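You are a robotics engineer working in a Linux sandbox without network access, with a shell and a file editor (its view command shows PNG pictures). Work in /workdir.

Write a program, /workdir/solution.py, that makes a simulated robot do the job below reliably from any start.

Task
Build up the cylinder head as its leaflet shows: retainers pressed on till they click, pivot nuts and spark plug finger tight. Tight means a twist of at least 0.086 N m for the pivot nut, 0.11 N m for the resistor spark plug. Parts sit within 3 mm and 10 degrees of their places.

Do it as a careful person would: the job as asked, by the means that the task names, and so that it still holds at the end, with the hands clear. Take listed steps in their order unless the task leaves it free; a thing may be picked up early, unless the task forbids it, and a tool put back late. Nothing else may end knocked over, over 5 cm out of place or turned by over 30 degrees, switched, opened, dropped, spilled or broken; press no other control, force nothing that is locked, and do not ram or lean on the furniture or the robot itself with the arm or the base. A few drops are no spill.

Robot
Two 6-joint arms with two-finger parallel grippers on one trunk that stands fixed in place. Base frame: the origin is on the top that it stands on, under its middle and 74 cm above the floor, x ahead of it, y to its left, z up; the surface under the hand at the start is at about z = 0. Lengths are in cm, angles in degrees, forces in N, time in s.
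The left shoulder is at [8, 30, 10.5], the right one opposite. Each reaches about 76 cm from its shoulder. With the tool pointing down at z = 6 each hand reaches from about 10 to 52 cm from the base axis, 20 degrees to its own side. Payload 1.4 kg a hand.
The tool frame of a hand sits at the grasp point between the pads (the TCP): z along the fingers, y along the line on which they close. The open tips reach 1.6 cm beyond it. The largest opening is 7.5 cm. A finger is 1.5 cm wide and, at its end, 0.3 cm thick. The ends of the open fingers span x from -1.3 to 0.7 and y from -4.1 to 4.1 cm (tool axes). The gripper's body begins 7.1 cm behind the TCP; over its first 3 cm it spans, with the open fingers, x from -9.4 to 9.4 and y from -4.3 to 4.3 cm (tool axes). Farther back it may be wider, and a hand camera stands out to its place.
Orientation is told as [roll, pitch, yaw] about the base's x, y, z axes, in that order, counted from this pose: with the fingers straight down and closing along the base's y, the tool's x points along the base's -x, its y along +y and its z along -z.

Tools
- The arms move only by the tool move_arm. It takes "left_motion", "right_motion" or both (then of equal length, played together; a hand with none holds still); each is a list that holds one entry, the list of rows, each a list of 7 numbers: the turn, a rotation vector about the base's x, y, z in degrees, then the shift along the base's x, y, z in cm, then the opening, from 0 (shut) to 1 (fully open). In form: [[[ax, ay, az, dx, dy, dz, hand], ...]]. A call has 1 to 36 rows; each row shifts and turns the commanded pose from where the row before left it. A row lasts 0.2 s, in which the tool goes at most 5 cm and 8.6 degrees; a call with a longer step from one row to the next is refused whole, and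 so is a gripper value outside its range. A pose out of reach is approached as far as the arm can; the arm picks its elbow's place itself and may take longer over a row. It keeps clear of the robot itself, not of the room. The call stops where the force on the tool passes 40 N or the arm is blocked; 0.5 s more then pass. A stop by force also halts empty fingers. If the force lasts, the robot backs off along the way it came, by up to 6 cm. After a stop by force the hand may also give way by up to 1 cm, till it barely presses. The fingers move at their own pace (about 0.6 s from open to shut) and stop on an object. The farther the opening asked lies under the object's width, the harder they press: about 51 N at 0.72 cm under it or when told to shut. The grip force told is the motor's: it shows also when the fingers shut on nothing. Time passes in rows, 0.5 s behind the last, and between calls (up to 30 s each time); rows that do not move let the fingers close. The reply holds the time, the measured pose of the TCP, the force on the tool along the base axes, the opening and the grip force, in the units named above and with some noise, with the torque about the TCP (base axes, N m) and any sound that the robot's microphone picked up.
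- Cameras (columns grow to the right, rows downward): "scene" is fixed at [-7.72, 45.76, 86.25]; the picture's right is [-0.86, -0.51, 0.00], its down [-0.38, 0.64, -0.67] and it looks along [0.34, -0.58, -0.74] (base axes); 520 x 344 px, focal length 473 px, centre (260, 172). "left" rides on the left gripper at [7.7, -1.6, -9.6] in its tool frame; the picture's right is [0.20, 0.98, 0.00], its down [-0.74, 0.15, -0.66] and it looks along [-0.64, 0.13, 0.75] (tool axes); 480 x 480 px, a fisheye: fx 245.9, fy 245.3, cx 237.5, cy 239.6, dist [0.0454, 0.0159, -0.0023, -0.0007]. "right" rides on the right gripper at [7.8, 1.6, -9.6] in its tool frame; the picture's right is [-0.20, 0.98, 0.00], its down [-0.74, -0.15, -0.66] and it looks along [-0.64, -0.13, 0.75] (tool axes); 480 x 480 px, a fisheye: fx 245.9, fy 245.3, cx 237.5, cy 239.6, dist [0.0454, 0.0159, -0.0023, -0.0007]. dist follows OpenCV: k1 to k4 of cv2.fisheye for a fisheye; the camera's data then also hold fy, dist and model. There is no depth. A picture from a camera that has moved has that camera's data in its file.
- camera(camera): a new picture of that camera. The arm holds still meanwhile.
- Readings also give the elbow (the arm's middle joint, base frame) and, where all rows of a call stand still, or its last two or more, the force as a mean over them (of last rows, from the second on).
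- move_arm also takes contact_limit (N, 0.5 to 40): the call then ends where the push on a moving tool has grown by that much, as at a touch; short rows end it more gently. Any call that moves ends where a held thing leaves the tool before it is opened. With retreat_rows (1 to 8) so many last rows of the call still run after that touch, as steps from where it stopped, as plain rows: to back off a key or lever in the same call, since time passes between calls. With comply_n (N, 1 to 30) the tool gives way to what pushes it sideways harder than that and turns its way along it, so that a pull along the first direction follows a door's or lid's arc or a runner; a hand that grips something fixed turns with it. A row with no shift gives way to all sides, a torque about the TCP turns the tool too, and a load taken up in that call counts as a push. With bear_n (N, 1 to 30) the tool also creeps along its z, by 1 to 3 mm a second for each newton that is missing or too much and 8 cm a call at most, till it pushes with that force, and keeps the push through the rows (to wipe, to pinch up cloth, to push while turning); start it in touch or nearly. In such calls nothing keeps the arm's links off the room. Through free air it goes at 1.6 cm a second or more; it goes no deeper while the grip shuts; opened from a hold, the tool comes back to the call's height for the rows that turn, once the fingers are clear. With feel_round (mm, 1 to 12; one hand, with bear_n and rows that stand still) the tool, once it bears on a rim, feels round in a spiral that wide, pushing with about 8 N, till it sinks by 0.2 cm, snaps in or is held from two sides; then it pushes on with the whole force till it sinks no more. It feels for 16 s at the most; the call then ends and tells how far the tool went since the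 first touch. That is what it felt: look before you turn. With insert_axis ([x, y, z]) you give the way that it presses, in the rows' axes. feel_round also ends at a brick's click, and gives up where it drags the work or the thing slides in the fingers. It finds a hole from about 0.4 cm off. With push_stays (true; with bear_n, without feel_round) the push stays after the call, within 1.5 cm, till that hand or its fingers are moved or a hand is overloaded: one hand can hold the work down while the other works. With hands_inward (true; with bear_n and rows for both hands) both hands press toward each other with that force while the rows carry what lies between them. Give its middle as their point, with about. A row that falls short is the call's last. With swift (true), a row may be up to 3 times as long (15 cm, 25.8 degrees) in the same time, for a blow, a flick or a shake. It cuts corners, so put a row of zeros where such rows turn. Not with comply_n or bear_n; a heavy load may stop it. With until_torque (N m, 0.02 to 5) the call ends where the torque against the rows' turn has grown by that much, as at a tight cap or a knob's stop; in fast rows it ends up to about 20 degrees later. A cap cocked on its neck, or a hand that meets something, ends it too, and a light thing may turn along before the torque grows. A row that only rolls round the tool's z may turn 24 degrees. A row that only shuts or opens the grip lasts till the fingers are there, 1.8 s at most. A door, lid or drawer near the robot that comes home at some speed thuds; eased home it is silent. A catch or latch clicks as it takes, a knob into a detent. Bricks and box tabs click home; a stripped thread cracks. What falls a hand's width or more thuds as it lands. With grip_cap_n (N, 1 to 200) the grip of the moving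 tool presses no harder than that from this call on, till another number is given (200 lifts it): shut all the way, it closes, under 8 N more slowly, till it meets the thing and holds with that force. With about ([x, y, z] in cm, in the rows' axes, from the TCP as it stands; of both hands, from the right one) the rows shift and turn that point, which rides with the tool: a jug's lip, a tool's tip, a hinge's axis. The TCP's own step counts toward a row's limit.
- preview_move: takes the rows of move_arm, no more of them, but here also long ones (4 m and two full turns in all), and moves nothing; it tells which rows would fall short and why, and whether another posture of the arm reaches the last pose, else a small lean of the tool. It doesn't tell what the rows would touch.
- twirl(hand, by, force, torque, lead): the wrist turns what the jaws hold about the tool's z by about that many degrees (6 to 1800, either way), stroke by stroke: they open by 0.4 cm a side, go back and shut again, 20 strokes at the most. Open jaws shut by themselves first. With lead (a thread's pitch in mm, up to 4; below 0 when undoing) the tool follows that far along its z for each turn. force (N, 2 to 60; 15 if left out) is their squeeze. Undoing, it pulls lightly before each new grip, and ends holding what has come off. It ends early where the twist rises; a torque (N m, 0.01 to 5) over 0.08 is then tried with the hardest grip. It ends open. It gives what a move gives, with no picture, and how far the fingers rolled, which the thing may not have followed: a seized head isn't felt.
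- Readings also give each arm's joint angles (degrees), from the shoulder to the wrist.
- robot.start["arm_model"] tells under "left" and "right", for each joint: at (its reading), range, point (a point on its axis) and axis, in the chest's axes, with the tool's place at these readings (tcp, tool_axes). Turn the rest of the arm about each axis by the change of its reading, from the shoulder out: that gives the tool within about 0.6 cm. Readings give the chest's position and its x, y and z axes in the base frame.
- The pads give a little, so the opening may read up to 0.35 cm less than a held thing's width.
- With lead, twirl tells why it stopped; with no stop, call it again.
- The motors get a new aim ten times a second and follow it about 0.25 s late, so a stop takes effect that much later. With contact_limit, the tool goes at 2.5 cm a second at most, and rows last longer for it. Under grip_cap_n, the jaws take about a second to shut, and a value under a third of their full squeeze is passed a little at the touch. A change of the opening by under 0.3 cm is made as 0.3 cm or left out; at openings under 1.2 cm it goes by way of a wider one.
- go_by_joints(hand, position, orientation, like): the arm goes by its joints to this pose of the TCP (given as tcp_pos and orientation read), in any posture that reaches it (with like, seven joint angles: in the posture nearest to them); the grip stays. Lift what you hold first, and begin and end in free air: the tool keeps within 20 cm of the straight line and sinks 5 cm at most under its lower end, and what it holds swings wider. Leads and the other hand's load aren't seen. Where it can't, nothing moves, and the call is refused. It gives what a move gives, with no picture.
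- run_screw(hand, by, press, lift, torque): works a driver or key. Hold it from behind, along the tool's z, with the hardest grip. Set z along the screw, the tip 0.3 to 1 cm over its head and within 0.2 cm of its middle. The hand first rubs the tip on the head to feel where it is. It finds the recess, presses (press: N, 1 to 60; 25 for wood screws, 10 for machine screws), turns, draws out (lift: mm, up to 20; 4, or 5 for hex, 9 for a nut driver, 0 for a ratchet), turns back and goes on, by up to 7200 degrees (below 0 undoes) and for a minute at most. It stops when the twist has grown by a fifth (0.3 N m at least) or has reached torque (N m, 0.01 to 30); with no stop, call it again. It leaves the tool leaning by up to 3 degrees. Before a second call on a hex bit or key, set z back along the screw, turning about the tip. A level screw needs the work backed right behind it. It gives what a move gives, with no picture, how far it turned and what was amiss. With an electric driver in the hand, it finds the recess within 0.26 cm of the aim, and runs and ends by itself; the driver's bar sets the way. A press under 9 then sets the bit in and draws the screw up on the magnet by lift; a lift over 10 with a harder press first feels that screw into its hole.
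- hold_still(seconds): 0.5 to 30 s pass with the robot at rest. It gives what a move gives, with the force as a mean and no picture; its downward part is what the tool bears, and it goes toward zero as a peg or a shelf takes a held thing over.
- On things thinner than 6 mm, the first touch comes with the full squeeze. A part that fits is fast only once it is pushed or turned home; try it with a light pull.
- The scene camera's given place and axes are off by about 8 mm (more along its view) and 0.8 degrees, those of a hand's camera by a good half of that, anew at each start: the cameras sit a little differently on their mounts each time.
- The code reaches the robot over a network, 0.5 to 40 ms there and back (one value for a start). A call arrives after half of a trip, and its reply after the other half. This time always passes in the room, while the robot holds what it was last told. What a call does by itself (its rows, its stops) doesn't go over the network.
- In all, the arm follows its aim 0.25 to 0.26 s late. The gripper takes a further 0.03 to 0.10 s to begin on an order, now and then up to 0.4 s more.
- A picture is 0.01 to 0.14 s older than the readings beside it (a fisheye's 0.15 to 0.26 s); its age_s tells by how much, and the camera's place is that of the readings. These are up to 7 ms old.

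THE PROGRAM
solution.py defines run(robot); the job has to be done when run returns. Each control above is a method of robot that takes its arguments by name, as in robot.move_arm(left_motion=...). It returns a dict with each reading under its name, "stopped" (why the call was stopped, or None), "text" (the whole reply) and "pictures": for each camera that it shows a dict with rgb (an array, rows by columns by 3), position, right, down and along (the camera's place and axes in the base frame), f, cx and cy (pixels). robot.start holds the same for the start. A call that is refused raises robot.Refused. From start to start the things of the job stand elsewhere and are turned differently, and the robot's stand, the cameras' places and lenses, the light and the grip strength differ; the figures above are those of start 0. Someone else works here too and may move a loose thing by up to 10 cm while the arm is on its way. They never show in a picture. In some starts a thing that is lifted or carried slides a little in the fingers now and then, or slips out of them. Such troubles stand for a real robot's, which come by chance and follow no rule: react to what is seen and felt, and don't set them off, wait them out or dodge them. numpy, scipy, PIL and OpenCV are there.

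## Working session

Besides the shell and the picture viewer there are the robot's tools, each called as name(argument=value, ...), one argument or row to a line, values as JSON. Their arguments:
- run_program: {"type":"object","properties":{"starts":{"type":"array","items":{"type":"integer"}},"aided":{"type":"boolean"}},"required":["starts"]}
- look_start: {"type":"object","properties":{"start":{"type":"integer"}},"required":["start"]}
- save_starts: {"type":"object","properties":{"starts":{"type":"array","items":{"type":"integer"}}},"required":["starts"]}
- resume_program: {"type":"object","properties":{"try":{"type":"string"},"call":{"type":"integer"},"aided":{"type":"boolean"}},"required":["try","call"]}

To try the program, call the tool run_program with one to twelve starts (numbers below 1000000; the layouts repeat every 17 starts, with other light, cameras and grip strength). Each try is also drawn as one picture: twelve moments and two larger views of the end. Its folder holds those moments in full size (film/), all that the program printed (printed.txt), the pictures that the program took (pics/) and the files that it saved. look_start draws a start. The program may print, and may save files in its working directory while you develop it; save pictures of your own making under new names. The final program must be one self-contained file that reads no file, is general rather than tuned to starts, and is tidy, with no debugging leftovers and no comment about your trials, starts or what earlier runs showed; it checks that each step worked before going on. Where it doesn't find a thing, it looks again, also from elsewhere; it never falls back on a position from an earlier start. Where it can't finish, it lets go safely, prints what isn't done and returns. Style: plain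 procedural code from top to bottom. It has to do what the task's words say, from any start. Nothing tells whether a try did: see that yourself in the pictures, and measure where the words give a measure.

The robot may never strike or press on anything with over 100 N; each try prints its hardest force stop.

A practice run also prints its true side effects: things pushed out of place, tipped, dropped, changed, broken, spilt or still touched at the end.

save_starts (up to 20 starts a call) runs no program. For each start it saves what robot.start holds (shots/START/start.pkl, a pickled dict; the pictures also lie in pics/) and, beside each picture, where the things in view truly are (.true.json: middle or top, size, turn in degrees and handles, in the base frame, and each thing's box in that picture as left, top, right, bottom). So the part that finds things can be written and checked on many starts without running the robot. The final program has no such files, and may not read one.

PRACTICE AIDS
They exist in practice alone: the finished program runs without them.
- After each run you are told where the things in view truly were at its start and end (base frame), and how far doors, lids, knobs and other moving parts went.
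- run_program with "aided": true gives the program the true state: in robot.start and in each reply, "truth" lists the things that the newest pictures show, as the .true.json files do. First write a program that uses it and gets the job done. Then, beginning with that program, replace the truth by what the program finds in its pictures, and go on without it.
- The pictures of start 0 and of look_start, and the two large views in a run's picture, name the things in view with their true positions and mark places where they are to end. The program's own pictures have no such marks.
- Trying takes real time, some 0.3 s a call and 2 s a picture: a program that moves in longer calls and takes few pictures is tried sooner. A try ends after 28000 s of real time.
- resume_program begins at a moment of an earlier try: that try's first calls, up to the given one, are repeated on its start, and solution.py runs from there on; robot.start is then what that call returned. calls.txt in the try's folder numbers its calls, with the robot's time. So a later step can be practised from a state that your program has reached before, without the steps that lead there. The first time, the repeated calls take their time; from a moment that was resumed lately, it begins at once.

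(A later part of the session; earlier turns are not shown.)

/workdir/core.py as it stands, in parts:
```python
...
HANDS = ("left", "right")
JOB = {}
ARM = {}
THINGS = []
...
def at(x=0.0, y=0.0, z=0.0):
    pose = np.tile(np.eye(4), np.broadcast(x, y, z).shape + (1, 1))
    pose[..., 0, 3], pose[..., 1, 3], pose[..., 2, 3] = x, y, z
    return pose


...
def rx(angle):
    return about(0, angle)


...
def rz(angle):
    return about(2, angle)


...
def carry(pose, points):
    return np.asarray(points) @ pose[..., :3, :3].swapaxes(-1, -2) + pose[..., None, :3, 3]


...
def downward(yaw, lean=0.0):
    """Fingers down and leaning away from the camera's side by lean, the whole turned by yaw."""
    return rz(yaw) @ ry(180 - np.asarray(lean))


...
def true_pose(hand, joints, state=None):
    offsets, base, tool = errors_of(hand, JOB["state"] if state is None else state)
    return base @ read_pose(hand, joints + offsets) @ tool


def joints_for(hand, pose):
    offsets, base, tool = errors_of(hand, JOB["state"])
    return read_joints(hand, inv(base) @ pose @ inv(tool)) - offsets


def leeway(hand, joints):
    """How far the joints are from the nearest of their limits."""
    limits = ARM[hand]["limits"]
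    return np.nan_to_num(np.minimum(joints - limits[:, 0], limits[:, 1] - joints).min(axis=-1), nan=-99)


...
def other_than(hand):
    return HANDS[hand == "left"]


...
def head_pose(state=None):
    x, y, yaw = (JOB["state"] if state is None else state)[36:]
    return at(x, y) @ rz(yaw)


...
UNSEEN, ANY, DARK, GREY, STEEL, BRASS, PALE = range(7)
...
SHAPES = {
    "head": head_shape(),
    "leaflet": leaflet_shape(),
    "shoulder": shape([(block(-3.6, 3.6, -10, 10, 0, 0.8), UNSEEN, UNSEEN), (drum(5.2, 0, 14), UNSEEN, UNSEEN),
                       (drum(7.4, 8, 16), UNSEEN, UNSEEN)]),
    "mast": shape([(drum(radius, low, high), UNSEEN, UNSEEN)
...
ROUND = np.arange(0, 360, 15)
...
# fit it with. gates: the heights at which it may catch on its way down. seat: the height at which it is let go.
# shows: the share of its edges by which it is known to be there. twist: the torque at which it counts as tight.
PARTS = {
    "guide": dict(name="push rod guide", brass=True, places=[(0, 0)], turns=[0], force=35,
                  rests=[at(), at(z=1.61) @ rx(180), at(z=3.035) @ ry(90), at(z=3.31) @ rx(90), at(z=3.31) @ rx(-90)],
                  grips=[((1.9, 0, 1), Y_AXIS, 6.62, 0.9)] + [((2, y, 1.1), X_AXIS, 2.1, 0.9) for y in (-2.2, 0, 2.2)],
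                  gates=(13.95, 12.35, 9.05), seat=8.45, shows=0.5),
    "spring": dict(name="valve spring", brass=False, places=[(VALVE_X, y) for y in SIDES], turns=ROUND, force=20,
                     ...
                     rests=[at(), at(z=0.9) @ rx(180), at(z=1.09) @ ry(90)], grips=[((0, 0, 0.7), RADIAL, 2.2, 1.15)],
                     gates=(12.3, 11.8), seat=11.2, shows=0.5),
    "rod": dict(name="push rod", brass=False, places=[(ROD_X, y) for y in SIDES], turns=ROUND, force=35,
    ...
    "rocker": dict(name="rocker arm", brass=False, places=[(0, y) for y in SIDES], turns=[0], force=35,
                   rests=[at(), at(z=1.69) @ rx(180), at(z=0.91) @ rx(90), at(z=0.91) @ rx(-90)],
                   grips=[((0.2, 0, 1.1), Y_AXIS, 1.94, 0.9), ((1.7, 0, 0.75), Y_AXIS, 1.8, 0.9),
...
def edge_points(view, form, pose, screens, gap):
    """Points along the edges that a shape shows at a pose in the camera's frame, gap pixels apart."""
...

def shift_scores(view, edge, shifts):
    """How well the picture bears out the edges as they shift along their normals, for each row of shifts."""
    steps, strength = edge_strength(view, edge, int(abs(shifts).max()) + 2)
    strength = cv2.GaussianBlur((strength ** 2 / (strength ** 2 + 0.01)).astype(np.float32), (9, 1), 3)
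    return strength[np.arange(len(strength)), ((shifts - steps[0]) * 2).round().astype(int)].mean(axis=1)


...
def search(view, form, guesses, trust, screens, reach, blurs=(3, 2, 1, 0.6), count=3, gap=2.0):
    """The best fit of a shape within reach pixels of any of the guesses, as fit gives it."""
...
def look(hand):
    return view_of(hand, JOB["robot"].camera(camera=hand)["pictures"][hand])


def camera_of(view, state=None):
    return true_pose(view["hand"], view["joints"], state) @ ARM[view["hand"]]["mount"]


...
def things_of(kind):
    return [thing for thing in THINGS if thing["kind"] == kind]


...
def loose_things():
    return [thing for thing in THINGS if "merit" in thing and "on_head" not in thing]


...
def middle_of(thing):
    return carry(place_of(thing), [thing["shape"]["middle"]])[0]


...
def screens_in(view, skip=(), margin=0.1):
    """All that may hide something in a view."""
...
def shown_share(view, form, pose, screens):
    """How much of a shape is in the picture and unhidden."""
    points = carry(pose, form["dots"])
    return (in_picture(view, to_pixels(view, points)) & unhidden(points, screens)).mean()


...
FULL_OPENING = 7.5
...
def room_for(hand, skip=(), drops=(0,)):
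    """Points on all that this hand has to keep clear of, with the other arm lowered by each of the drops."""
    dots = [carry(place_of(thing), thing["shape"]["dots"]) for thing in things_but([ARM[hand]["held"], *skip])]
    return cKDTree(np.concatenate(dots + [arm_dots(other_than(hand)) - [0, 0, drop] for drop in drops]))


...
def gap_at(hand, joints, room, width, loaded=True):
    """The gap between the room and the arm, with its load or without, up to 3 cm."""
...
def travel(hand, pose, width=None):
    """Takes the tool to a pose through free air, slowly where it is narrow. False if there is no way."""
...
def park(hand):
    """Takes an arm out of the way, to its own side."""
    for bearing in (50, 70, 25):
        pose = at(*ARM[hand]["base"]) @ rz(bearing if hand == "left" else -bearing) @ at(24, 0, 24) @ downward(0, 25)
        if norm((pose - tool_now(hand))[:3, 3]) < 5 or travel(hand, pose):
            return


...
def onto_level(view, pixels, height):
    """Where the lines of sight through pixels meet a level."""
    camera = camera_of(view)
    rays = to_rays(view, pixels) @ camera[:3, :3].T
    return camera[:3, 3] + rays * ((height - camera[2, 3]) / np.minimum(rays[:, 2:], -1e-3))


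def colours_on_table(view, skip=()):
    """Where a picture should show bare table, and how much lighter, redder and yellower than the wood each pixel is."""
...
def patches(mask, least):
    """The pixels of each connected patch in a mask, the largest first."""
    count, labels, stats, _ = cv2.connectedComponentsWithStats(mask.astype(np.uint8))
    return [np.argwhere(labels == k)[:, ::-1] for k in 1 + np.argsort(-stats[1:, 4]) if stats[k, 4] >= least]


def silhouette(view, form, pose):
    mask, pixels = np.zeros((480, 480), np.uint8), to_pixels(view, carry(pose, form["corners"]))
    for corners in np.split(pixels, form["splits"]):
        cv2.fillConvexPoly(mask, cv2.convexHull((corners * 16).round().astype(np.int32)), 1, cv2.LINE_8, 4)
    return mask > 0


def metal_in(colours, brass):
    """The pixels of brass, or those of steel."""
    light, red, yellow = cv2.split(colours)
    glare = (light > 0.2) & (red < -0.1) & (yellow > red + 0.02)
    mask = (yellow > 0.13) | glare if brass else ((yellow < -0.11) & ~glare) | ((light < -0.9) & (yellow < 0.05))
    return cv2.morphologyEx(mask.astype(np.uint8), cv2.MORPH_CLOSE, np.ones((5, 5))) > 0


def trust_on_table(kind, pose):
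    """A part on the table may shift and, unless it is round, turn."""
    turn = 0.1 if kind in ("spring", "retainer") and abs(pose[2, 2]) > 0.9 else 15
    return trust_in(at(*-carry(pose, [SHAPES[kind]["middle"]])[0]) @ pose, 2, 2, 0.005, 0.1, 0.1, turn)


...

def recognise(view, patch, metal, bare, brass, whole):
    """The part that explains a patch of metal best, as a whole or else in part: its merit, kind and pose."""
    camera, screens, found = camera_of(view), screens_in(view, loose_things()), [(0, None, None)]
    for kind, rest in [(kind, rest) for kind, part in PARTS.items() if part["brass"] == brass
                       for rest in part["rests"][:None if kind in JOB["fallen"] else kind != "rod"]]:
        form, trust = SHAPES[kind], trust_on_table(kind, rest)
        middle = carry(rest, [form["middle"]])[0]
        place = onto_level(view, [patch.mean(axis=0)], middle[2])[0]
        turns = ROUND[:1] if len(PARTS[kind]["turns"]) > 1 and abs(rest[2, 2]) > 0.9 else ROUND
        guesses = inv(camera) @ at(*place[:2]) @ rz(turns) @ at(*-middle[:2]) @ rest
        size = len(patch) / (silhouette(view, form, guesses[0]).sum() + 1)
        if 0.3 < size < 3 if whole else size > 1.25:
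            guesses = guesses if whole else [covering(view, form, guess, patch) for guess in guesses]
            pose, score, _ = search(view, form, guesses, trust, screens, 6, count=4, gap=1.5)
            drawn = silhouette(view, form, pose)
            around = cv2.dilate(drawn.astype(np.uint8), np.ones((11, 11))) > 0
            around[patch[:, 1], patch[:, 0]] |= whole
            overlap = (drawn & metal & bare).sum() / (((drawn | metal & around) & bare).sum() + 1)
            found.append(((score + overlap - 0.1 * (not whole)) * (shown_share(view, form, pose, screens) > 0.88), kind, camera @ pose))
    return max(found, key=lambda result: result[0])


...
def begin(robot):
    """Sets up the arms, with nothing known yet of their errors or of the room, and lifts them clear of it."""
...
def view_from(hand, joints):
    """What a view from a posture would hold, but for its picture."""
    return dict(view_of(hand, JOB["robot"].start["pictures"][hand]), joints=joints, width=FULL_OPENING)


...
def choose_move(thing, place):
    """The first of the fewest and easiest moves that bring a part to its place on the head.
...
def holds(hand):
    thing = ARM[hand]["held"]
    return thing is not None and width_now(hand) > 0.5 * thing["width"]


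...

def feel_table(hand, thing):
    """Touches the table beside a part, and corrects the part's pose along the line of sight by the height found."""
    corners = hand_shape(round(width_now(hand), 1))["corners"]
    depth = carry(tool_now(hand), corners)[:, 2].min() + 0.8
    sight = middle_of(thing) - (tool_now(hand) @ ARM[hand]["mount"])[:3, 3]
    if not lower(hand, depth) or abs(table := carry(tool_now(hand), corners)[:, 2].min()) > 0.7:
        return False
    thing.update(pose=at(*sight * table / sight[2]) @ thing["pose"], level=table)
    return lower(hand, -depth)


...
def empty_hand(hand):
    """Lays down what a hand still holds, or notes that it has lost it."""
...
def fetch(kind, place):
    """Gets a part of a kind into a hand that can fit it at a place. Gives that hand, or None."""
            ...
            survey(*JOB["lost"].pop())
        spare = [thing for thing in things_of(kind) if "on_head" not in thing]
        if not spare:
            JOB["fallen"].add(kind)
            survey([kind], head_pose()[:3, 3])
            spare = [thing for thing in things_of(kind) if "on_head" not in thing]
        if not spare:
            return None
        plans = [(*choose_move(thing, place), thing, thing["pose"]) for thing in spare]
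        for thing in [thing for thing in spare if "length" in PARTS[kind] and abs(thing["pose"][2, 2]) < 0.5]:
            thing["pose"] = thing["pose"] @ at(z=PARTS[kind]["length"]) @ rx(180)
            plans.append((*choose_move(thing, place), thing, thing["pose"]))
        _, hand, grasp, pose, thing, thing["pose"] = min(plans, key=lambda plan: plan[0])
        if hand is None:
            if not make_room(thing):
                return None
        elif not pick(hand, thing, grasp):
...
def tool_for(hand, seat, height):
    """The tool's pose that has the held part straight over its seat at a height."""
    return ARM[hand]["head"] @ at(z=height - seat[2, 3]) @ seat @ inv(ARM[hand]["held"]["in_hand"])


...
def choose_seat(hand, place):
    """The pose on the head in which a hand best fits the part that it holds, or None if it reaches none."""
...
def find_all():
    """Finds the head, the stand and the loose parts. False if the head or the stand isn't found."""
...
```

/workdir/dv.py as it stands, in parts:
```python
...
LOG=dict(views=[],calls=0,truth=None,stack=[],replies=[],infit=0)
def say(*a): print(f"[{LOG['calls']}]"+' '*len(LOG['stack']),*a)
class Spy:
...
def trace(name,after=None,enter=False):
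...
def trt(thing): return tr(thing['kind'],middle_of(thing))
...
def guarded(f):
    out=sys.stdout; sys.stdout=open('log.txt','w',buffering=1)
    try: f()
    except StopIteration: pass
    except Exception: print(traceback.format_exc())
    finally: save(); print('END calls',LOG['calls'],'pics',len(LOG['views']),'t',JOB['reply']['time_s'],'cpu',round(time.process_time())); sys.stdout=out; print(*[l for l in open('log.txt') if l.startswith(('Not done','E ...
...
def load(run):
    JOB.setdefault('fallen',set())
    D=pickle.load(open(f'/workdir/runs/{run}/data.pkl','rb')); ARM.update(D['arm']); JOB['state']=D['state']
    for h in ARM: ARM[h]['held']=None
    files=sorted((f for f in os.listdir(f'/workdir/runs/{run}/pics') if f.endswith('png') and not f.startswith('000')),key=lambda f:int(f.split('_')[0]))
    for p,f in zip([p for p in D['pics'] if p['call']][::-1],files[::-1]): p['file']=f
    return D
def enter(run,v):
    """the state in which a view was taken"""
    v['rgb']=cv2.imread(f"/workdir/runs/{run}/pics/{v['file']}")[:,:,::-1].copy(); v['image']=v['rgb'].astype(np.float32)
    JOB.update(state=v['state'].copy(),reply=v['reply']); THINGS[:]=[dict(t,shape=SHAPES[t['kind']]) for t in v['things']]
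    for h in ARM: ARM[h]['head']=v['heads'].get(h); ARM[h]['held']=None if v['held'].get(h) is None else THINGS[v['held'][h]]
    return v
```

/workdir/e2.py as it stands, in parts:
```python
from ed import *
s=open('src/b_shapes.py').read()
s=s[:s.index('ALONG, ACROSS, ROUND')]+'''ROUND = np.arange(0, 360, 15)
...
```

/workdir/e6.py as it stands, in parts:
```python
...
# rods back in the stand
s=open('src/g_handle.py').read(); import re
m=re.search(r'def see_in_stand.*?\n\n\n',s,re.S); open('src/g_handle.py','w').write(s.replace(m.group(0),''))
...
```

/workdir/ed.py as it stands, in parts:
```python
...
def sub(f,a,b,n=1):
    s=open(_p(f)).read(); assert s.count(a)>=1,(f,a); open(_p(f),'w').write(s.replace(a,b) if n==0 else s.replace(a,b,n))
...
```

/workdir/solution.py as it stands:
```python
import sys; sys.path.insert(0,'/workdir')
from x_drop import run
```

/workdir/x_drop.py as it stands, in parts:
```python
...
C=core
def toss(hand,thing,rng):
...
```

```bash
cd /workdir; cat ed.py | head -30; python - <<'E'
from ed import *
sub('src/c_see.py','''def shift_scores(view, edge, shifts):''','''def likeness(view, form, pose, screens):
    """How well the contrast in the picture follows all the lines that a shape shows at a pose, and no others."""
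    loops, sharp = form["owners"] < 0, (form["normals"][:, 0] * form["normals"][:, 1]).sum(axis=1) < 0.75
    lines = edge_points(view, dict(form, looks=ANY * np.c_[~loops, sharp | loops]), pose, screens, 0.7)["pixels"]
    if len(lines) < 8:
        return 0.0
    around = np.argwhere(cv2.dilate(silhouette(view, form, pose).astype(np.uint8), np.ones((9, 9))))
    shade = np.log(cv2.GaussianBlur(view["image"], (0, 0), 0.7) + 15)
    contrast = np.hypot(cv2.Sobel(shade, -1, 1, 0), cv2.Sobel(shade, -1, 0, 1)).mean(axis=2)[tuple(around.T)]
    return np.corrcoef(np.exp(-0.5 * (cKDTree(lines).query(around[:, ::-1])[0] / 1.8) ** 2), contrast / (contrast + 0.25))[0, 1]


def shift_scores(view, edge, shifts):''')
sub('src/e_find.py','''def recognise(view, patch''','''def lying_at(view, patch, kind, rest):
    """The poses in the camera's frame, one for each turn, of a part that rests in the middle of a patch."""
    middle = carry(rest, [SHAPES[kind]["middle"]])[0]
    place = onto_level(view, [patch.mean(axis=0)], middle[2])[0]
    turns = ROUND[:1] if len(PARTS[kind]["turns"]) > 1 and abs(rest[2, 2]) > 0.9 else ROUND
    return inv(camera_of(view)) @ at(*place[:2]) @ rz(turns) @ at(*-middle[:2]) @ rest


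def recognise(view, patch''')
sub('src/e_find.py','''        form, trust = SHAPES[kind], trust_on_table(kind, rest)
        middle = carry(rest, [form["middle"]])[0]
        place = onto_level(view, [patch.mean(axis=0)], middle[2])[0]
        turns = ROUND[:1] if len(PARTS[kind]["turns"]) > 1 and abs(rest[2, 2]) > 0.9 else ROUND
        guesses = inv(camera) @ at(*place[:2]) @ rz(turns) @ at(*-middle[:2]) @ rest
''','''        form, trust, guesses = SHAPES[kind], trust_on_table(kind, rest), lying_at(view, patch, kind, rest)
''')
sub('src/g_handle.py','''def feel_table(hand, thing):''','''def weigh_rests(view, thing):
    """For each rest of a part, how well a close view bears it out, and the part's pose then. Empty if the view shows no part."""
    kind, form, camera, screens = thing["kind"], thing["shape"], camera_of(view), screens_in(view, loose_things())
    (bare, colours), found = colours_on_table(view, loose_things()), []
    near = [(norm(onto_level(view, [patch.mean(axis=0)], 0.8)[0] - middle_of(thing)), patch)
            for patch in patches(metal_in(colours, PARTS[kind]["brass"]) & bare, 150)]
    distance, patch = min(near, key=lambda offer: offer[0], default=(np.inf, None))
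    for number, rest in enumerate(PARTS[kind]["rests"] if distance < 3 else ()):
        guesses = lying_at(view, patch, kind, rest)
        fits = [search(view, form, half, trust_on_table(kind, rest), screens, 12, count=4, gap=1.5)
                for half in np.array_split(guesses, min(len(guesses), 2))]
        handicap = PARTS[kind].get("plain", 0) * (number == 0)
        found.append(max(((likeness(view, form, pose, screens) + 0.3 * score - handicap, camera @ pose) for pose, score, _ in fits),
                         key=lambda result: result[0]))
    return found


def inspect(thing):
    """Looks closely and from several sides at a part that may have fallen, to tell how it rests."""
    middle, uniform, found, eyes = middle_of(thing), JOB["random"].uniform, [], [np.full(3, 999.0)]
    hand = min(HANDS, key=lambda hand: abs(norm(middle[:2] - ARM[hand]["base"]) - 30))
    park(other_than(hand))
    turns, room = downward(uniform(-180, 180, 300), uniform(-10, 40, 300)), room_for(hand)
    postures = joints_for(hand, at(*middle[:2], uniform(4.5, 6, 300)) @ turns @ at(1, 0, -0.9))
    for posture in postures[leeway(hand, postures) > 4]:
        view = view_from(hand, posture)
        camera = camera_of(view)
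        if (len(eyes) < 4 and norm(eyes - camera[:3, 3], axis=1).min() > 4 and gap_at(hand, posture, room, FULL_OPENING) > 1.5
                and shown_share(view, thing["shape"], inv(camera) @ thing["pose"], screens_in(view, loose_things(), 0.5)) > 0.97
                and travel(hand, true_pose(hand, posture), FULL_OPENING)):
            eyes.append(camera[:3, 3])
            found += filter(None, [weigh_rests(look(hand), thing)])
    if found:
        scores = np.array([[score for score, _ in fits] for fits in found])
        rest = scores.sum(axis=0).argmax()
        thing.update(pose=found[scores[:, rest].argmax()][rest][1], merit=2)
    thing["inspected"] = True


def feel_table(hand, thing):''')
sub('src/g_handle.py','''        plans = [(*choose_move(thing, place)''','''        for thing in spare if kind in JOB["fallen"] and "length" not in PARTS[kind] and kind != "plug" else ():
            if "inspected" not in thing:
                inspect(thing)
        plans = [(*choose_move(thing, place)''')
sub('src/b_shapes.py','''gates=(12.3, 11.8), seat=11.2, shows=0.5),''','''gates=(12.3, 11.8), seat=11.2, shows=0.5, plain=0.14),''')
sub('src/b_shapes.py','''rests=[at(), at(z=1.69) @ rx(180), at(z=0.91) @ rx(90), at(z=0.91) @ rx(-90)],''','''rests=[at(), at(z=1.69) @ rx(180), *at(z=0.91) @ rx([90, -90]), *at(z=0.48) @ rx([54, -54])],''')
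sub('src/b_shapes.py','''twist: the torque at which it counts as tight.
''','''twist: the torque at which it counts as tight.
# plain: by how much its usual rest is favoured in a picture merely for showing few lines.
''')
E
./build.sh; python - <<'E'
from core import *
for r in PARTS['rocker']['rests']: print(carry(r,SHAPES['rocker']['corners'])[:,2].min().round(3),carry(r,SHAPES['rocker']['corners'])[:,2].max().round(2))
E
```

```text
import re
def _p(f): return 'src/'+f+('' if f.endswith('.py') else '.py')
def sub(f,a,b,n=1):
    s=open(_p(f)).read(); assert s.count(a)>=1,(f,a); open(_p(f),'w').write(s.replace(a,b) if n==0 else s.replace(a,b,n))
def func(f,name,new):
    s=open(_p(f)).read(); m=re.search(r'^(@lru_cache\(\w+\)\n)?def '+name+r'\(.*?(?=\n\n\n\S|\Z)',s,re.S|re.M); assert m,(f,name)
    tail=s[m.end():]; new=new.strip('\n')
    open(_p(f),'w').write((s[:m.start()]+new+tail if new else s[:m.start()].rstrip('\n')+tail).rstrip('\n')+'\n')
0.0 1.69
0.0 1.69
-0.01 1.83
-0.01 1.83Traceback (most recent call last):
  File "<stdin>", line 2, in <module>
  File "/workdir/ed.py", line 4, in sub
    s=open(_p(f)).read(); assert s.count(a)>=1,(f,a); open(_p(f),'w').write(s.replace(a,b) if n==0 else s.replace(a,b,n))
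      ~~~~^^^^^^^
FileNotFoundError: [Errno 2] No such file or directory: 'src/src/c_see.py'
```

```bash
cd /workdir; python - <<'E'
from ed import *
sub('c_see','''def shift_scores(view, edge, shifts):''','''def likeness(view, form, pose, screens):
    """How well the contrast in the picture follows all the lines that a shape shows at a pose, and no others."""
    loops, sharp = form["owners"] < 0, (form["normals"][:, 0] * form["normals"][:, 1]).sum(axis=1) < 0.75
    lines = edge_points(view, dict(form, looks=ANY * np.c_[~loops, sharp | loops]), pose, screens, 0.7)["pixels"]
    if len(lines) < 8:
        return 0.0
    around = np.argwhere(cv2.dilate(silhouette(view, form, pose).astype(np.uint8), np.ones((9, 9))))
    shade = np.log(cv2.GaussianBlur(view["image"], (0, 0), 0.7) + 15)
    contrast = np.hypot(cv2.Sobel(shade, -1, 1, 0), cv2.Sobel(shade, -1, 0, 1)).mean(axis=2)[tuple(around.T)]
    return np.corrcoef(np.exp(-0.5 * (cKDTree(lines).query(around[:, ::-1])[0] / 1.8) ** 2), contrast / (contrast + 0.25))[0, 1]


def shift_scores(view, edge, shifts):''')
sub('e_find','''def recognise(view, patch''','''def lying_at(view, patch, kind, rest):
    """The poses in the camera's frame, one for each turn, of a part that rests in the middle of a patch."""
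    middle = carry(rest, [SHAPES[kind]["middle"]])[0]
    place = onto_level(view, [patch.mean(axis=0)], middle[2])[0]
    turns = ROUND[:1] if len(PARTS[kind]["turns"]) > 1 and abs(rest[2, 2]) > 0.9 else ROUND
    return inv(camera_of(view)) @ at(*place[:2]) @ rz(turns) @ at(*-middle[:2]) @ rest


def recognise(view, patch''')
sub('e_find','''        form, trust = SHAPES[kind], trust_on_table(kind, rest)
        middle = carry(rest, [form["middle"]])[0]
        place = onto_level(view, [patch.mean(axis=0)], middle[2])[0]
        turns = ROUND[:1] if len(PARTS[kind]["turns"]) > 1 and abs(rest[2, 2]) > 0.9 else ROUND
        guesses = inv(camera) @ at(*place[:2]) @ rz(turns) @ at(*-middle[:2]) @ rest
''','''        form, trust, guesses = SHAPES[kind], trust_on_table(kind, rest), lying_at(view, patch, kind, rest)
''')
sub('g_handle','''def feel_table(hand, thing):''','''def weigh_rests(view, thing):
    """For each rest of a part, how well a close view bears it out, and the part's pose then. Empty if the view shows no part."""
    kind, form, camera, screens = thing["kind"], thing["shape"], camera_of(view), screens_in(view, loose_things())
    (bare, colours), found = colours_on_table(view, loose_things()), []
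    near = [(norm(onto_level(view, [patch.mean(axis=0)], 0.8)[0] - middle_of(thing)), patch)
            for patch in patches(metal_in(colours, PARTS[kind]["brass"]) & bare, 150)]
    distance, patch = min(near, key=lambda offer: offer[0], default=(np.inf, None))
    for number, rest in enumerate(PARTS[kind]["rests"] if distance < 3 else ()):
        guesses = lying_at(view, patch, kind, rest)
        fits = [search(view, form, half, trust_on_table(kind, rest), screens, 12, count=4, gap=1.5)
                for half in np.array_split(guesses, min(len(guesses), 2))]
        handicap = PARTS[kind].get("plain", 0) * (number == 0)
        found.append(max(((likeness(view, form, pose, screens) + 0.3 * score - handicap, camera @ pose) for pose, score, _ in fits),
                         key=lambda result: result[0]))
    return found


def inspect(thing):
    """Looks closely and from several sides at a part that may have fallen, to tell how it rests."""
    middle, uniform, found, eyes = middle_of(thing), JOB["random"].uniform, [], [np.full(3, 999.0)]
    hand = min(HANDS, key=lambda hand: abs(norm(middle[:2] - ARM[hand]["base"]) - 30))
    park(other_than(hand))
    turns, room = downward(uniform(-180, 180, 300), uniform(-10, 40, 300)), room_for(hand)
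    postures = joints_for(hand, at(*middle[:2], uniform(4.5, 6, 300)) @ turns @ at(1, 0, -0.9))
    for posture in postures[leeway(hand, postures) > 4]:
        view = view_from(hand, posture)
        camera = camera_of(view)
        if (len(eyes) < 4 and norm(eyes - camera[:3, 3], axis=1).min() > 4 and gap_at(hand, posture, room, FULL_OPENING) > 1.5
                and shown_share(view, thing["shape"], inv(camera) @ thing["pose"], screens_in(view, loose_things(), 0.5)) > 0.97
                and travel(hand, true_pose(hand, posture), FULL_OPENING)):
            eyes.append(camera[:3, 3])
            found += filter(None, [weigh_rests(look(hand), thing)])
    if found:
        scores = np.array([[score for score, _ in fits] for fits in found])
        rest = scores.sum(axis=0).argmax()
        thing.update(pose=found[scores[:, rest].argmax()][rest][1], merit=2)
    thing["inspected"] = True


def feel_table(hand, thing):''')
sub('g_handle','''        plans = [(*choose_move(thing, place)''','''        for thing in spare if kind in JOB["fallen"] and "length" not in PARTS[kind] and kind != "plug" else ():
            if "inspected" not in thing:
                inspect(thing)
        plans = [(*choose_move(thing, place)''')
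sub('b_shapes','''gates=(12.3, 11.8), seat=11.2, shows=0.5),''','''gates=(12.3, 11.8), seat=11.2, shows=0.5, plain=0.14),''')
sub('b_shapes','''rests=[at(), at(z=1.69) @ rx(180), at(z=0.91) @ rx(90), at(z=0.91) @ rx(-90)],''','''rests=[at(), at(z=1.69) @ rx(180), *at(z=0.91) @ rx([90, -90]), *at(z=0.48) @ rx([54, -54])],''')
sub('b_shapes','''twist: the torque at which it counts as tight.
''','''twist: the torque at which it counts as tight.
# plain: by how much its usual rest is favoured in a picture merely for showing few lines.
''')
E
./build.sh; python - <<'E'
from core import *
for r in PARTS['rocker']['rests']: print(carry(r,SHAPES['rocker']['corners'])[:,2].min().round(3),carry(r,SHAPES['rocker']['corners'])[:,2].max().round(2))
E
sed -n 1,75p src/a_base.py | grep -n -A8 "def downward"
```

```text
0.0 1.69
0.0 1.69
-0.01 1.83
-0.01 1.83
-0.022 2.2
-0.022 2.2
```

```bash
cd /workdir; cat > x_right.py <<'E'
"""practice experiment: let parts fall, fetch them again, and check how they are held"""
from x_drop import *
trace('inspect',lambda r,t:f"tilt {np.degrees(np.arccos(t['pose'][2,2].clip(-1,1))):.0f} {middle_of(t)} {trt(t)}")
_cm=C.choose_move
def cm(thing,place):
    if thing.get('skip'): return np.inf,None,None,None
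    r=_cm(thing,place); return (min(r[0],1e9),*r[1:])
C.choose_move=cm
def go(robot):
    C.begin(Spy(robot))
    if not C.find_all(): return
    LOG['keep']=0
    rng=np.random.default_rng(int(abs(robot.start['left_tcp_pos'][0])*1000))
    for kind in list(rng.permutation(['retainer','rocker','guide','nut','spring','retainer','rocker','rod']))*2:
        kind=str(kind); place=PARTS[kind]['places'][0]
        for n in range(4):
            for h in HANDS: ARM[h]['shunned']=[]
            c0=LOG['calls']; hand=C.fetch(kind,place)
            if hand is None: say('RESULT',kind,n,'NOT FETCHED',LOG['calls']-c0); break
            thing=ARM[hand]['held']; seat=choose_seat(hand,place); ARM[hand]['head']=head_pose(); C.park(other_than(hand))
            if seat is not None and C.travel(hand,tool_for(hand,seat,PARTS[kind]['gates'][0]+1.6)):
                look(hand); say('RESULT',kind,n,'calls',LOG['calls']-c0,holds(hand),trt(thing))
            else: say('RESULT',kind,n,'no seat')
            for t in things_of(kind):
                if t is not thing and 'hole' not in t: t.update(skip=True,merit=3)
                elif t is not thing: t['skip']=True
            if not holds(hand) or n==3 or (n and (kind in('rod','spring') or LOG['calls']-c0>60)): C.empty_hand(hand); break
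            toss(hand,thing,rng)
        for t in THINGS: t.pop('skip',None)
        for h in HANDS: C.empty_hand(h)
        if LOG['calls']>1200: break
def run(robot): guarded(lambda:go(robot))
E
echo "import sys; sys.path.insert(0,'/workdir')
from x_right import run" > solution.py
cat > t_insp.py <<'E'
from dv import *
O=pickle.load(open('fall2.pkl','rb')); from collections import defaultdict
G=defaultdict(list)
for (run,call,k,t),R in O[::3]:
    D=load(run); v=enter(run,dict(next(p for p in D['pics'] if p['call']==call)))
    th=min(loose_things(),key=lambda x:norm(middle_of(x)[:2]-t['centre'][:2]))
    if th['kind']!=k: continue
    f=core.weigh_rests(v,th)
    if f:
        b=max(f,key=lambda a:a[0]); tilt=round(np.degrees(np.arccos(b[1][2,2].clip(-1,1)))); G[k,t['tilt']].append(tilt)
for k,x in sorted(G.items()): print(k,x)
E
export OMP_NUM_THREADS=1; time python t_insp.py; python -c "import solution"
```

```text
('guide', 0) [0, 0, 0, 0, 0]
('guide', 90) [90, 90, 90, 90]
('guide', 180) [180, 180, 180]
('nut', 0) [0, 0]
('nut', 90) [90, 90, 90, 90, 90, 90, 90, 90, 90, 90, 90, 90, 90, 90, 90, 90, 90, 90, 90, 90, 90]
('nut', 180) [180, 180]
('retainer', 0) [0, 0, 0, 0, 0, 0, 0, 90, 0, 0, 0, 0, 180, 0, 0, 0, 0, 0, 0]
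('retainer', 90) [90]
('retainer', 180) [180, 180, 180, 180, 180, 180, 180, 180, 90, 180]
('rocker', 0) [0, 0, 0, 0, 0, 0, 0, 0, 0, 0, 0, 0, 0, 0]
('rocker', 54) [54, 54]
('rocker', 75) [90]
('rocker', 90) [90, 90, 90, 90]
('rocker', 180) [180, 180, 180, 180, 180, 180, 180, 180, 180, 180]
real	1m14.752s
user	1m14.578s
sys	0m0.228s
```

run_program(
  starts=[76,77,78,79,80,81,82,83],
  aided=true,
)

```text
start 76: the program ran to its end; ended at 3144 s after 1346 calls; force stops 1, the hardest at 40 N; side effects: none; picture: runs/041_start76/film.png
truly, at the start (base frame, cm): push rod guide middle [41.2, 9.5, 0.8], turned 171.0 degrees; valve spring middle [46.8, 18.7, 1.5], turned -127.0 degrees; push rod middle [41.1, -19.7, 6.1], turned -90.0 degrees; rocker arm middle [23.3, 6.8, 0.9], turned -97.0 degrees; valve spring middle [45.0, -12.8, 1.5], turned 14.0 degrees; push rod middle [41.1, -24.1, 6.1], turned -90.0 degrees; rocker arm middle [47.3, -4.0, 0.9], turned -53.0 degrees; spring retainer middle [37.1, 19.2, 0.5], turned 98.0 degrees; pivot nut middle [33.7, -15.5, 0.8], turned 24.0 degrees; spring retainer middle [29.7, 12.7, 0.5], turned -24.0 degrees; pivot nut middle [20.0, -15.6, 0.8], turned -122.0 degrees; resistor spark plug middle [37.0, 7.4, 0.9], turned -98.0 degrees; cylinder head leaflet middle [64.4, -8.2, 13.3], turned -85.0 degrees
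truly, at the end (base frame, cm): push rod guide middle [19.9, -41.4, 0.8], turned -59.0 degrees; valve spring middle [46.8, 18.7, 1.5], turned -127.0 degrees; push rod middle [41.1, -19.7, 6.1], turned -90.0 degrees; rocker arm middle [25.2, 2.1, 1.0], turned -134.0 degrees; push rod middle [26.6, -27.2, 0.3], turned 151.0 degrees; rocker arm middle [25.5, 16.4, 0.9], turned -29.0 degrees; spring retainer middle [37.1, 19.2, 0.5], turned 98.0 degrees; pivot nut middle [33.7, -15.5, 0.8], turned 24.0 degrees; spring retainer middle [15.8, -6.5, 0.5], turned 95.0 degrees; resistor spark plug middle [37.1, 7.4, 0.9], turned -90.0 degrees
END calls 1346 pics 356 t 3144.3 cpu 290

start 77: the program ran to its end; ended at 1690 s after 1228 calls; force stops 0; side effects: none; picture: runs/041_start77/film.png
truly, at the start (base frame, cm): push rod guide middle [10.5, -3.5, 0.8], turned -152.0 degrees; valve spring middle [45.0, -13.5, 1.5], turned -8.0 degrees; push rod middle [41.1, -19.7, 6.1], turned -90.0 degrees; rocker arm middle [21.1, -14.5, 0.9], turned -145.0 degrees; valve spring middle [44.8, 21.8, 1.5], turned 49.0 degrees; push rod middle [41.1, -24.1, 6.1], turned -90.0 degrees; rocker arm middle [28.4, -28.2, 0.9], turned -73.0 degrees; spring retainer middle [40.7, 9.6, 0.5], turned 180.0 degrees; pivot nut middle [28.0, -18.4, 0.8], turned 124.0 degrees; spring retainer middle [34.2, 19.8, 0.5], turned 100.0 degrees; pivot nut middle [19.5, -32.7, 0.8], turned -36.0 degrees; resistor spark plug middle [18.9, -5.5, 0.9], turned 4.0 degrees; cylinder head leaflet middle [63.8, -9.0, 13.3], turned -94.0 degrees
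truly, at the end (base frame, cm): push rod guide middle [45.1, 42.3, 0.8], turned 90.0 degrees; valve spring middle [45.0, -13.5, 1.5], turned -8.0 degrees; push rod middle [41.1, -19.7, 6.1], turned -90.0 degrees; rocker arm middle [46.9, 28.4, 0.9], turned -60.0 degrees; valve spring middle [34.8, 32.3, 1.5], turned -43.0 degrees; push rod middle [41.1, -24.1, 6.1], turned -90.0 degrees; rocker arm middle [28.4, -28.2, 0.9], turned -73.0 degrees; pivot nut middle [23.3, -23.2, 0.8], turned 121.0 degrees; spring retainer middle [34.2, 19.8, 0.5], turned 100.0 degrees; pivot nut middle [19.5, -32.7, 0.8], turned -36.0 degrees; resistor spark plug middle [18.9, -5.5, 0.9], turned 4.0 degrees; cylinder head leaflet middle [63.8, -9.0, 13.3], turned -94.0 degrees
END calls 1228 pics 135 t 1690.2 cpu 166

start 78: the program ran to its end; ended at 3029 s after 1206 calls; force stops 1, the hardest at 40 N; side effects: none; picture: runs/041_start78/film.png
truly, at the start (base frame, cm): push rod guide middle [36.4, 24.3, 0.8], turned -159.0 degrees; valve spring middle [44.8, 30.0, 1.5], turned 101.0 degrees; push rod middle [41.1, -9.7, 6.1], turned -90.0 degrees; rocker arm middle [47.6, 12.8, 0.9], turned -177.0 degrees; valve spring middle [23.7, 5.9, 1.5], turned 129.0 degrees; push rod middle [41.1, -14.1, 6.1], turned -90.0 degrees; rocker arm middle [17.1, -22.0, 0.9], turned -8.0 degrees; spring retainer middle [23.9, 36.3, 0.5], turned -45.0 degrees; pivot nut middle [22.6, 14.1, 0.8], turned -83.0 degrees; spring retainer middle [33.0, 15.6, 0.5], turned -106.0 degrees; pivot nut middle [26.5, -23.5, 0.8], turned -4.0 degrees; resistor spark plug middle [26.0, -0.9, 0.9], turned -139.0 degrees; cylinder head leaflet middle [65.7, 9.8, 13.3], turned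 -94.0 degrees
truly, at the end (base frame, cm): push rod guide middle [32.1, 28.6, 0.8], turned 179.0 degrees; valve spring middle [44.8, 30.0, 1.5], turned 101.0 degrees; push rod middle [21.0, 41.4, 0.3], turned 61.0 degrees; rocker arm middle [32.6, -39.7, 0.9], turned -60.0 degrees; valve spring middle [23.7, 5.9, 1.5], turned 129.0 degrees; push rod middle [41.1, -14.1, 6.1], turned -90.0 degrees; spring retainer middle [47.1, -31.6, 0.5], turned -24.0 degrees; pivot nut middle [36.4, 41.8, 0.8], turned -119.0 degrees; spring retainer middle [33.4, 14.5, 0.5], turned -104.0 degrees; pivot nut middle [26.5, -23.5, 0.8], turned -4.0 degrees; resistor spark plug middle [26.0, -0.9, 0.9], turned -139.0 degrees; cylinder head leaflet middle [65.7, 9.8, 13.3], turned -94.0 degrees
END calls 1206 pics 378 t 3028.6 cpu 481

start 79: the program ran to its end; ended at 3980 s after 1653 calls; force stops 0; side effects: none; picture: runs/041_start79/film.png
truly, at the start (base frame, cm): push rod guide middle [17.4, -5.2, 0.8], turned 149.0 degrees; valve spring middle [19.8, 15.7, 1.5], turned -3.0 degrees; push rod middle [36.1, -14.7, 6.1], turned -90.0 degrees; rocker arm middle [53.0, -17.0, 0.9], turned 6.0 degrees; valve spring middle [16.3, 3.6, 1.5], turned 146.0 degrees; push rod middle [36.1, -19.1, 6.1], turned -90.0 degrees; rocker arm middle [21.5, 10.1, 0.9], turned -77.0 degrees; spring retainer middle [5.1, 12.9, 0.5], turned 121.0 degrees; pivot nut middle [32.3, -15.7, 0.8], turned -168.0 degrees; spring retainer middle [38.3, 16.9, 0.5], turned 128.0 degrees; pivot nut middle [28.2, -8.6, 0.8], turned 21.0 degrees; resistor spark plug middle [40.5, 7.9, 0.9], turned 37.0 degrees; cylinder head leaflet middle [56.9, 14.0, 13.3], turned -88.0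 degrees
truly, at the end (base frame, cm): push rod guide middle [33.7, 39.1, 0.8], turned 0.0 degrees; valve spring middle [30.9, -41.7, 1.5], turned -56.0 degrees; push rod middle [26.7, -24.5, 0.3], turned 155.0 degrees; rocker arm middle [22.1, 41.2, 0.9], turned -121.0 degrees; valve spring middle [23.8, -12.3, 1.1], turned 164.0 degrees; push rod middle [35.8, -18.9, 6.1], turned -90.0 degrees; rocker arm middle [21.5, 10.1, 0.9], turned -77.0 degrees; spring retainer middle [5.1, 12.9, 0.5], turned 121.0 degrees; pivot nut middle [29.8, 25.2, 0.8], turned -1.0 degrees; spring retainer middle [31.0, 15.7, 0.5], turned -134.0 degrees; pivot nut middle [46.1, -34.5, 0.8], turned -60.0 degrees; resistor spark plug middle [40.5, 7.9, 0.9], turned 37.0 degrees
END calls 1653 pics 441 t 3980.4 cpu 573

start 80: the program ran to its end; ended at 3664 s after 1500 calls; force stops 0; side effects: none; picture: runs/041_start80/film.png
truly, at the start (base frame, cm): push rod guide middle [19.3, 2.0, 0.8], turned -176.0 degrees; valve spring middle [46.6, 7.3, 1.5], turned 154.0 degrees; push rod middle [41.1, -29.7, 6.1], turned -90.0 degrees; rocker arm middle [33.1, -25.9, 0.9], turned -126.0 degrees; valve spring middle [19.0, -9.4, 1.5], turned 117.0 degrees; push rod middle [41.1, -34.2, 6.1], turned -89.0 degrees; rocker arm middle [33.6, -0.9, 0.9], turned -82.0 degrees; spring retainer middle [23.3, -9.5, 0.5], turned 94.0 degrees; pivot nut middle [29.1, -49.6, 0.8], turned 100.0 degrees; spring retainer middle [34.4, 8.4, 0.5], turned -4.0 degrees; pivot nut middle [28.6, -42.4, 0.8], turned 114.0 degrees; resistor spark plug middle [20.2, -39.4, 0.9], turned 68.0 degrees; cylinder head leaflet middle [59.6, -25.5, 13.3], turned -81.0 degrees
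truly, at the end (base frame, cm): push rod guide middle [32.6, 41.0, 0.8], turned -121.0 degrees; valve spring middle [46.6, 7.3, 1.5], turned 154.0 degrees; push rod middle [29.2, -32.4, 0.3], turned -151.0 degrees; rocker arm middle [18.4, 0.8, 0.9], turned -32.0 degrees; valve spring middle [18.8, -10.4, 1.5], turned -26.0 degrees; push rod middle [13.9, 7.9, 0.3], turned -122.0 degrees; rocker arm middle [33.6, -0.9, 0.9], turned -82.0 degrees; spring retainer middle [19.8, 14.0, 0.5], turned -20.0 degrees; pivot nut middle [29.1, -49.6, 0.8], turned 100.0 degrees; spring retainer middle [34.4, 8.4, 0.5], turned -4.0 degrees; pivot nut middle [34.0, 25.6, 0.8], turned -31.0 degrees; resistor spark plug middle [20.2, -39.4, 0.9], turned 68.0 degrees; cylinder head leaflet middle [59.6, -25.5, 13.3], turned -81.0 degrees
END calls 1500 pics 421 t 3663.7 cpu 505

start 81: the program ran to its end; ended at 2922 s after 1210 calls; force stops 0; side effects: none; picture: runs/041_start81/film.png
truly, at the start (base frame, cm): push rod guide middle [41.5, 24.4, 0.8], turned -68.0 degrees; valve spring middle [37.4, 4.0, 1.5], turned 132.0 degrees; push rod middle [31.1, -9.7, 6.1], turned -90.0 degrees; rocker arm middle [14.6, -19.8, 0.9], turned 25.0 degrees; valve spring middle [24.7, 21.4, 1.5], turned 19.0 degrees; push rod middle [31.1, -14.1, 6.1], turned -90.0 degrees; rocker arm middle [22.2, -22.4, 0.9], turned 26.0 degrees; spring retainer middle [30.4, 22.3, 0.5], turned -118.0 degrees; pivot nut middle [11.6, 16.4, 0.8], turned 71.0 degrees; spring retainer middle [-0.6, 21.2, 0.5], turned 15.0 degrees; pivot nut middle [35.8, -12.6, 0.8], turned -161.0 degrees; resistor spark plug middle [16.9, -15.6, 0.9], turned 175.0 degrees; cylinder head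 leaflet middle [51.1, -3.1, 13.3], turned -91.0 degrees
truly, at the end (base frame, cm): push rod guide middle [33.7, 6.4, 3.3], turned -19.0 degrees; valve spring middle [35.3, 29.7, 1.5], turned -106.0 degrees; push rod middle [47.6, 29.0, 0.3], turned 119.0 degrees; rocker arm middle [32.3, -40.1, 0.9], turned 150.0 degrees; valve spring middle [21.0, 41.4, 1.5], turned -130.0 degrees; push rod middle [31.2, -14.1, 6.1], turned -82.0 degrees; rocker arm middle [28.6, -7.3, 1.0], turned 141.0 degrees; spring retainer middle [33.5, 41.6, 0.5], turned 171.0 degrees; pivot nut middle [11.6, 16.4, 0.8], turned 71.0 degrees; spring retainer middle [-0.6, 21.2, 0.5], turned 15.0 degrees; pivot nut middle [44.1, -41.9, 0.8], turned -61.0 degrees; resistor spark plug middle [16.9, -15.5, 0.9], turned 176.0 degrees; cylinder head leaflet middle [51.5, -3.0, 13.3], turned -92.0 degrees
END calls 1210 pics 338 t 2921.6 cpu 378

start 82: the program ran to its end; ended at 3195 s after 1301 calls; force stops 0; side effects: none; picture: runs/041_start82/film.png
truly, at the start (base frame, cm): push rod guide middle [46.0, 21.4, 0.8], turned 88.0 degrees; valve spring middle [26.8, 8.3, 1.5], turned 77.0 degrees; push rod middle [41.1, -19.7, 6.1], turned -90.0 degrees; rocker arm middle [36.9, 11.0, 0.9], turned -173.0 degrees; valve spring middle [43.7, 7.7, 1.5], turned -20.0 degrees; push rod middle [41.1, -24.1, 6.1], turned -90.0 degrees; rocker arm middle [22.0, -14.0, 0.9], turned 47.0 degrees; spring retainer middle [26.9, 16.0, 0.5], turned 60.0 degrees; pivot nut middle [25.5, -41.6, 0.8], turned 57.0 degrees; spring retainer middle [47.3, -9.9, 0.5], turned 56.0 degrees; pivot nut middle [19.4, -26.5, 0.8], turned -5.0 degrees; resistor spark plug middle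 [31.6, -24.7, 0.9], turned -103.0 degrees; cylinder head leaflet middle [61.1, 7.6, 13.3], turned -87.0 degrees
truly, at the end (base frame, cm): push rod guide middle [15.9, -7.6, 2.0], turned 26.0 degrees; valve spring middle [26.8, 8.3, 1.5], turned 77.0 degrees; push rod middle [41.1, -19.3, 6.1], turned -97.0 degrees; rocker arm middle [36.9, 11.0, 0.9], turned -173.0 degrees; valve spring middle [43.7, 7.7, 1.5], turned -20.0 degrees; push rod middle [46.8, -18.0, 0.3], turned 37.0 degrees; rocker arm middle [29.4, 42.7, 0.9], turned 1.0 degrees; spring retainer middle [15.7, 4.1, 0.5], turned 94.0 degrees; pivot nut middle [25.3, 20.5, 0.8], turned 121.0 degrees; spring retainer middle [33.2, 30.3, 0.5], turned 6.0 degrees; pivot nut middle [19.4, -26.5, 0.8], turned -5.0 degrees; resistor spark plug middle [31.6, -24.7, 0.9], turned -103.0 degrees; cylinder head leaflet middle [61.1, 7.6, 13.3], turned -87.0 degrees
END calls 1301 pics 375 t 3194.9 cpu 473

start 83: the program ran to its end; ended at 254 s after 103 calls; force stops 0; side effects: none; picture: runs/041_start83/film.png
truly, at the start (base frame, cm): push rod guide middle [47.4, 2.8, 0.8], turned -114.0 degrees; valve spring middle [26.0, 37.6, 1.5], turned 114.0 degrees; push rod middle [41.1, 0.3, 6.1], turned -90.0 degrees; rocker arm middle [38.3, -19.7, 0.9], turned -63.0 degrees; valve spring middle [29.6, 27.0, 1.5], turned 107.0 degrees; push rod middle [41.1, -4.1, 6.1], turned -90.0 degrees; rocker arm middle [35.1, 1.0, 0.9], turned 63.0 degrees; spring retainer middle [39.6, 33.3, 0.5], turned 95.0 degrees; pivot nut middle [14.6, -8.4, 0.8], turned -49.0 degrees; spring retainer middle [41.7, 26.0, 0.5], turned -94.0 degrees; pivot nut middle [18.7, 13.3, 0.8], turned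 -123.0 degrees; resistor spark plug middle [24.5, 10.8, 0.9], turned -155.0 degrees; cylinder head leaflet middle [65.6, 8.8, 13.3], turned -80.0 degrees
truly, at the end (base frame, cm): push rod guide middle [47.4, 2.8, 0.8], turned -114.0 degrees; valve spring middle [26.0, 37.6, 1.5], turned 114.0 degrees; push rod middle [41.1, 0.3, 6.1], turned -90.0 degrees; rocker arm middle [38.3, -19.7, 0.9], turned -63.0 degrees; valve spring middle [29.6, 27.0, 1.5], turned 107.0 degrees; push rod middle [41.1, -4.1, 6.1], turned -90.0 degrees; rocker arm middle [35.1, 1.0, 0.9], turned 63.0 degrees; spring retainer middle [39.6, 33.3, 0.5], turned 95.0 degrees; pivot nut middle [14.6, -8.4, 0.8], turned -49.0 degrees; spring retainer middle [41.7, 26.0, 0.5], turned -94.0 degrees; pivot nut middle [18.7, 13.3, 0.8], turned -123.0 degrees; resistor spark plug middle [24.5, 10.8, 0.9], turned -155.0 degrees
END calls 103 pics 43 t 254.3 cpu 24
```

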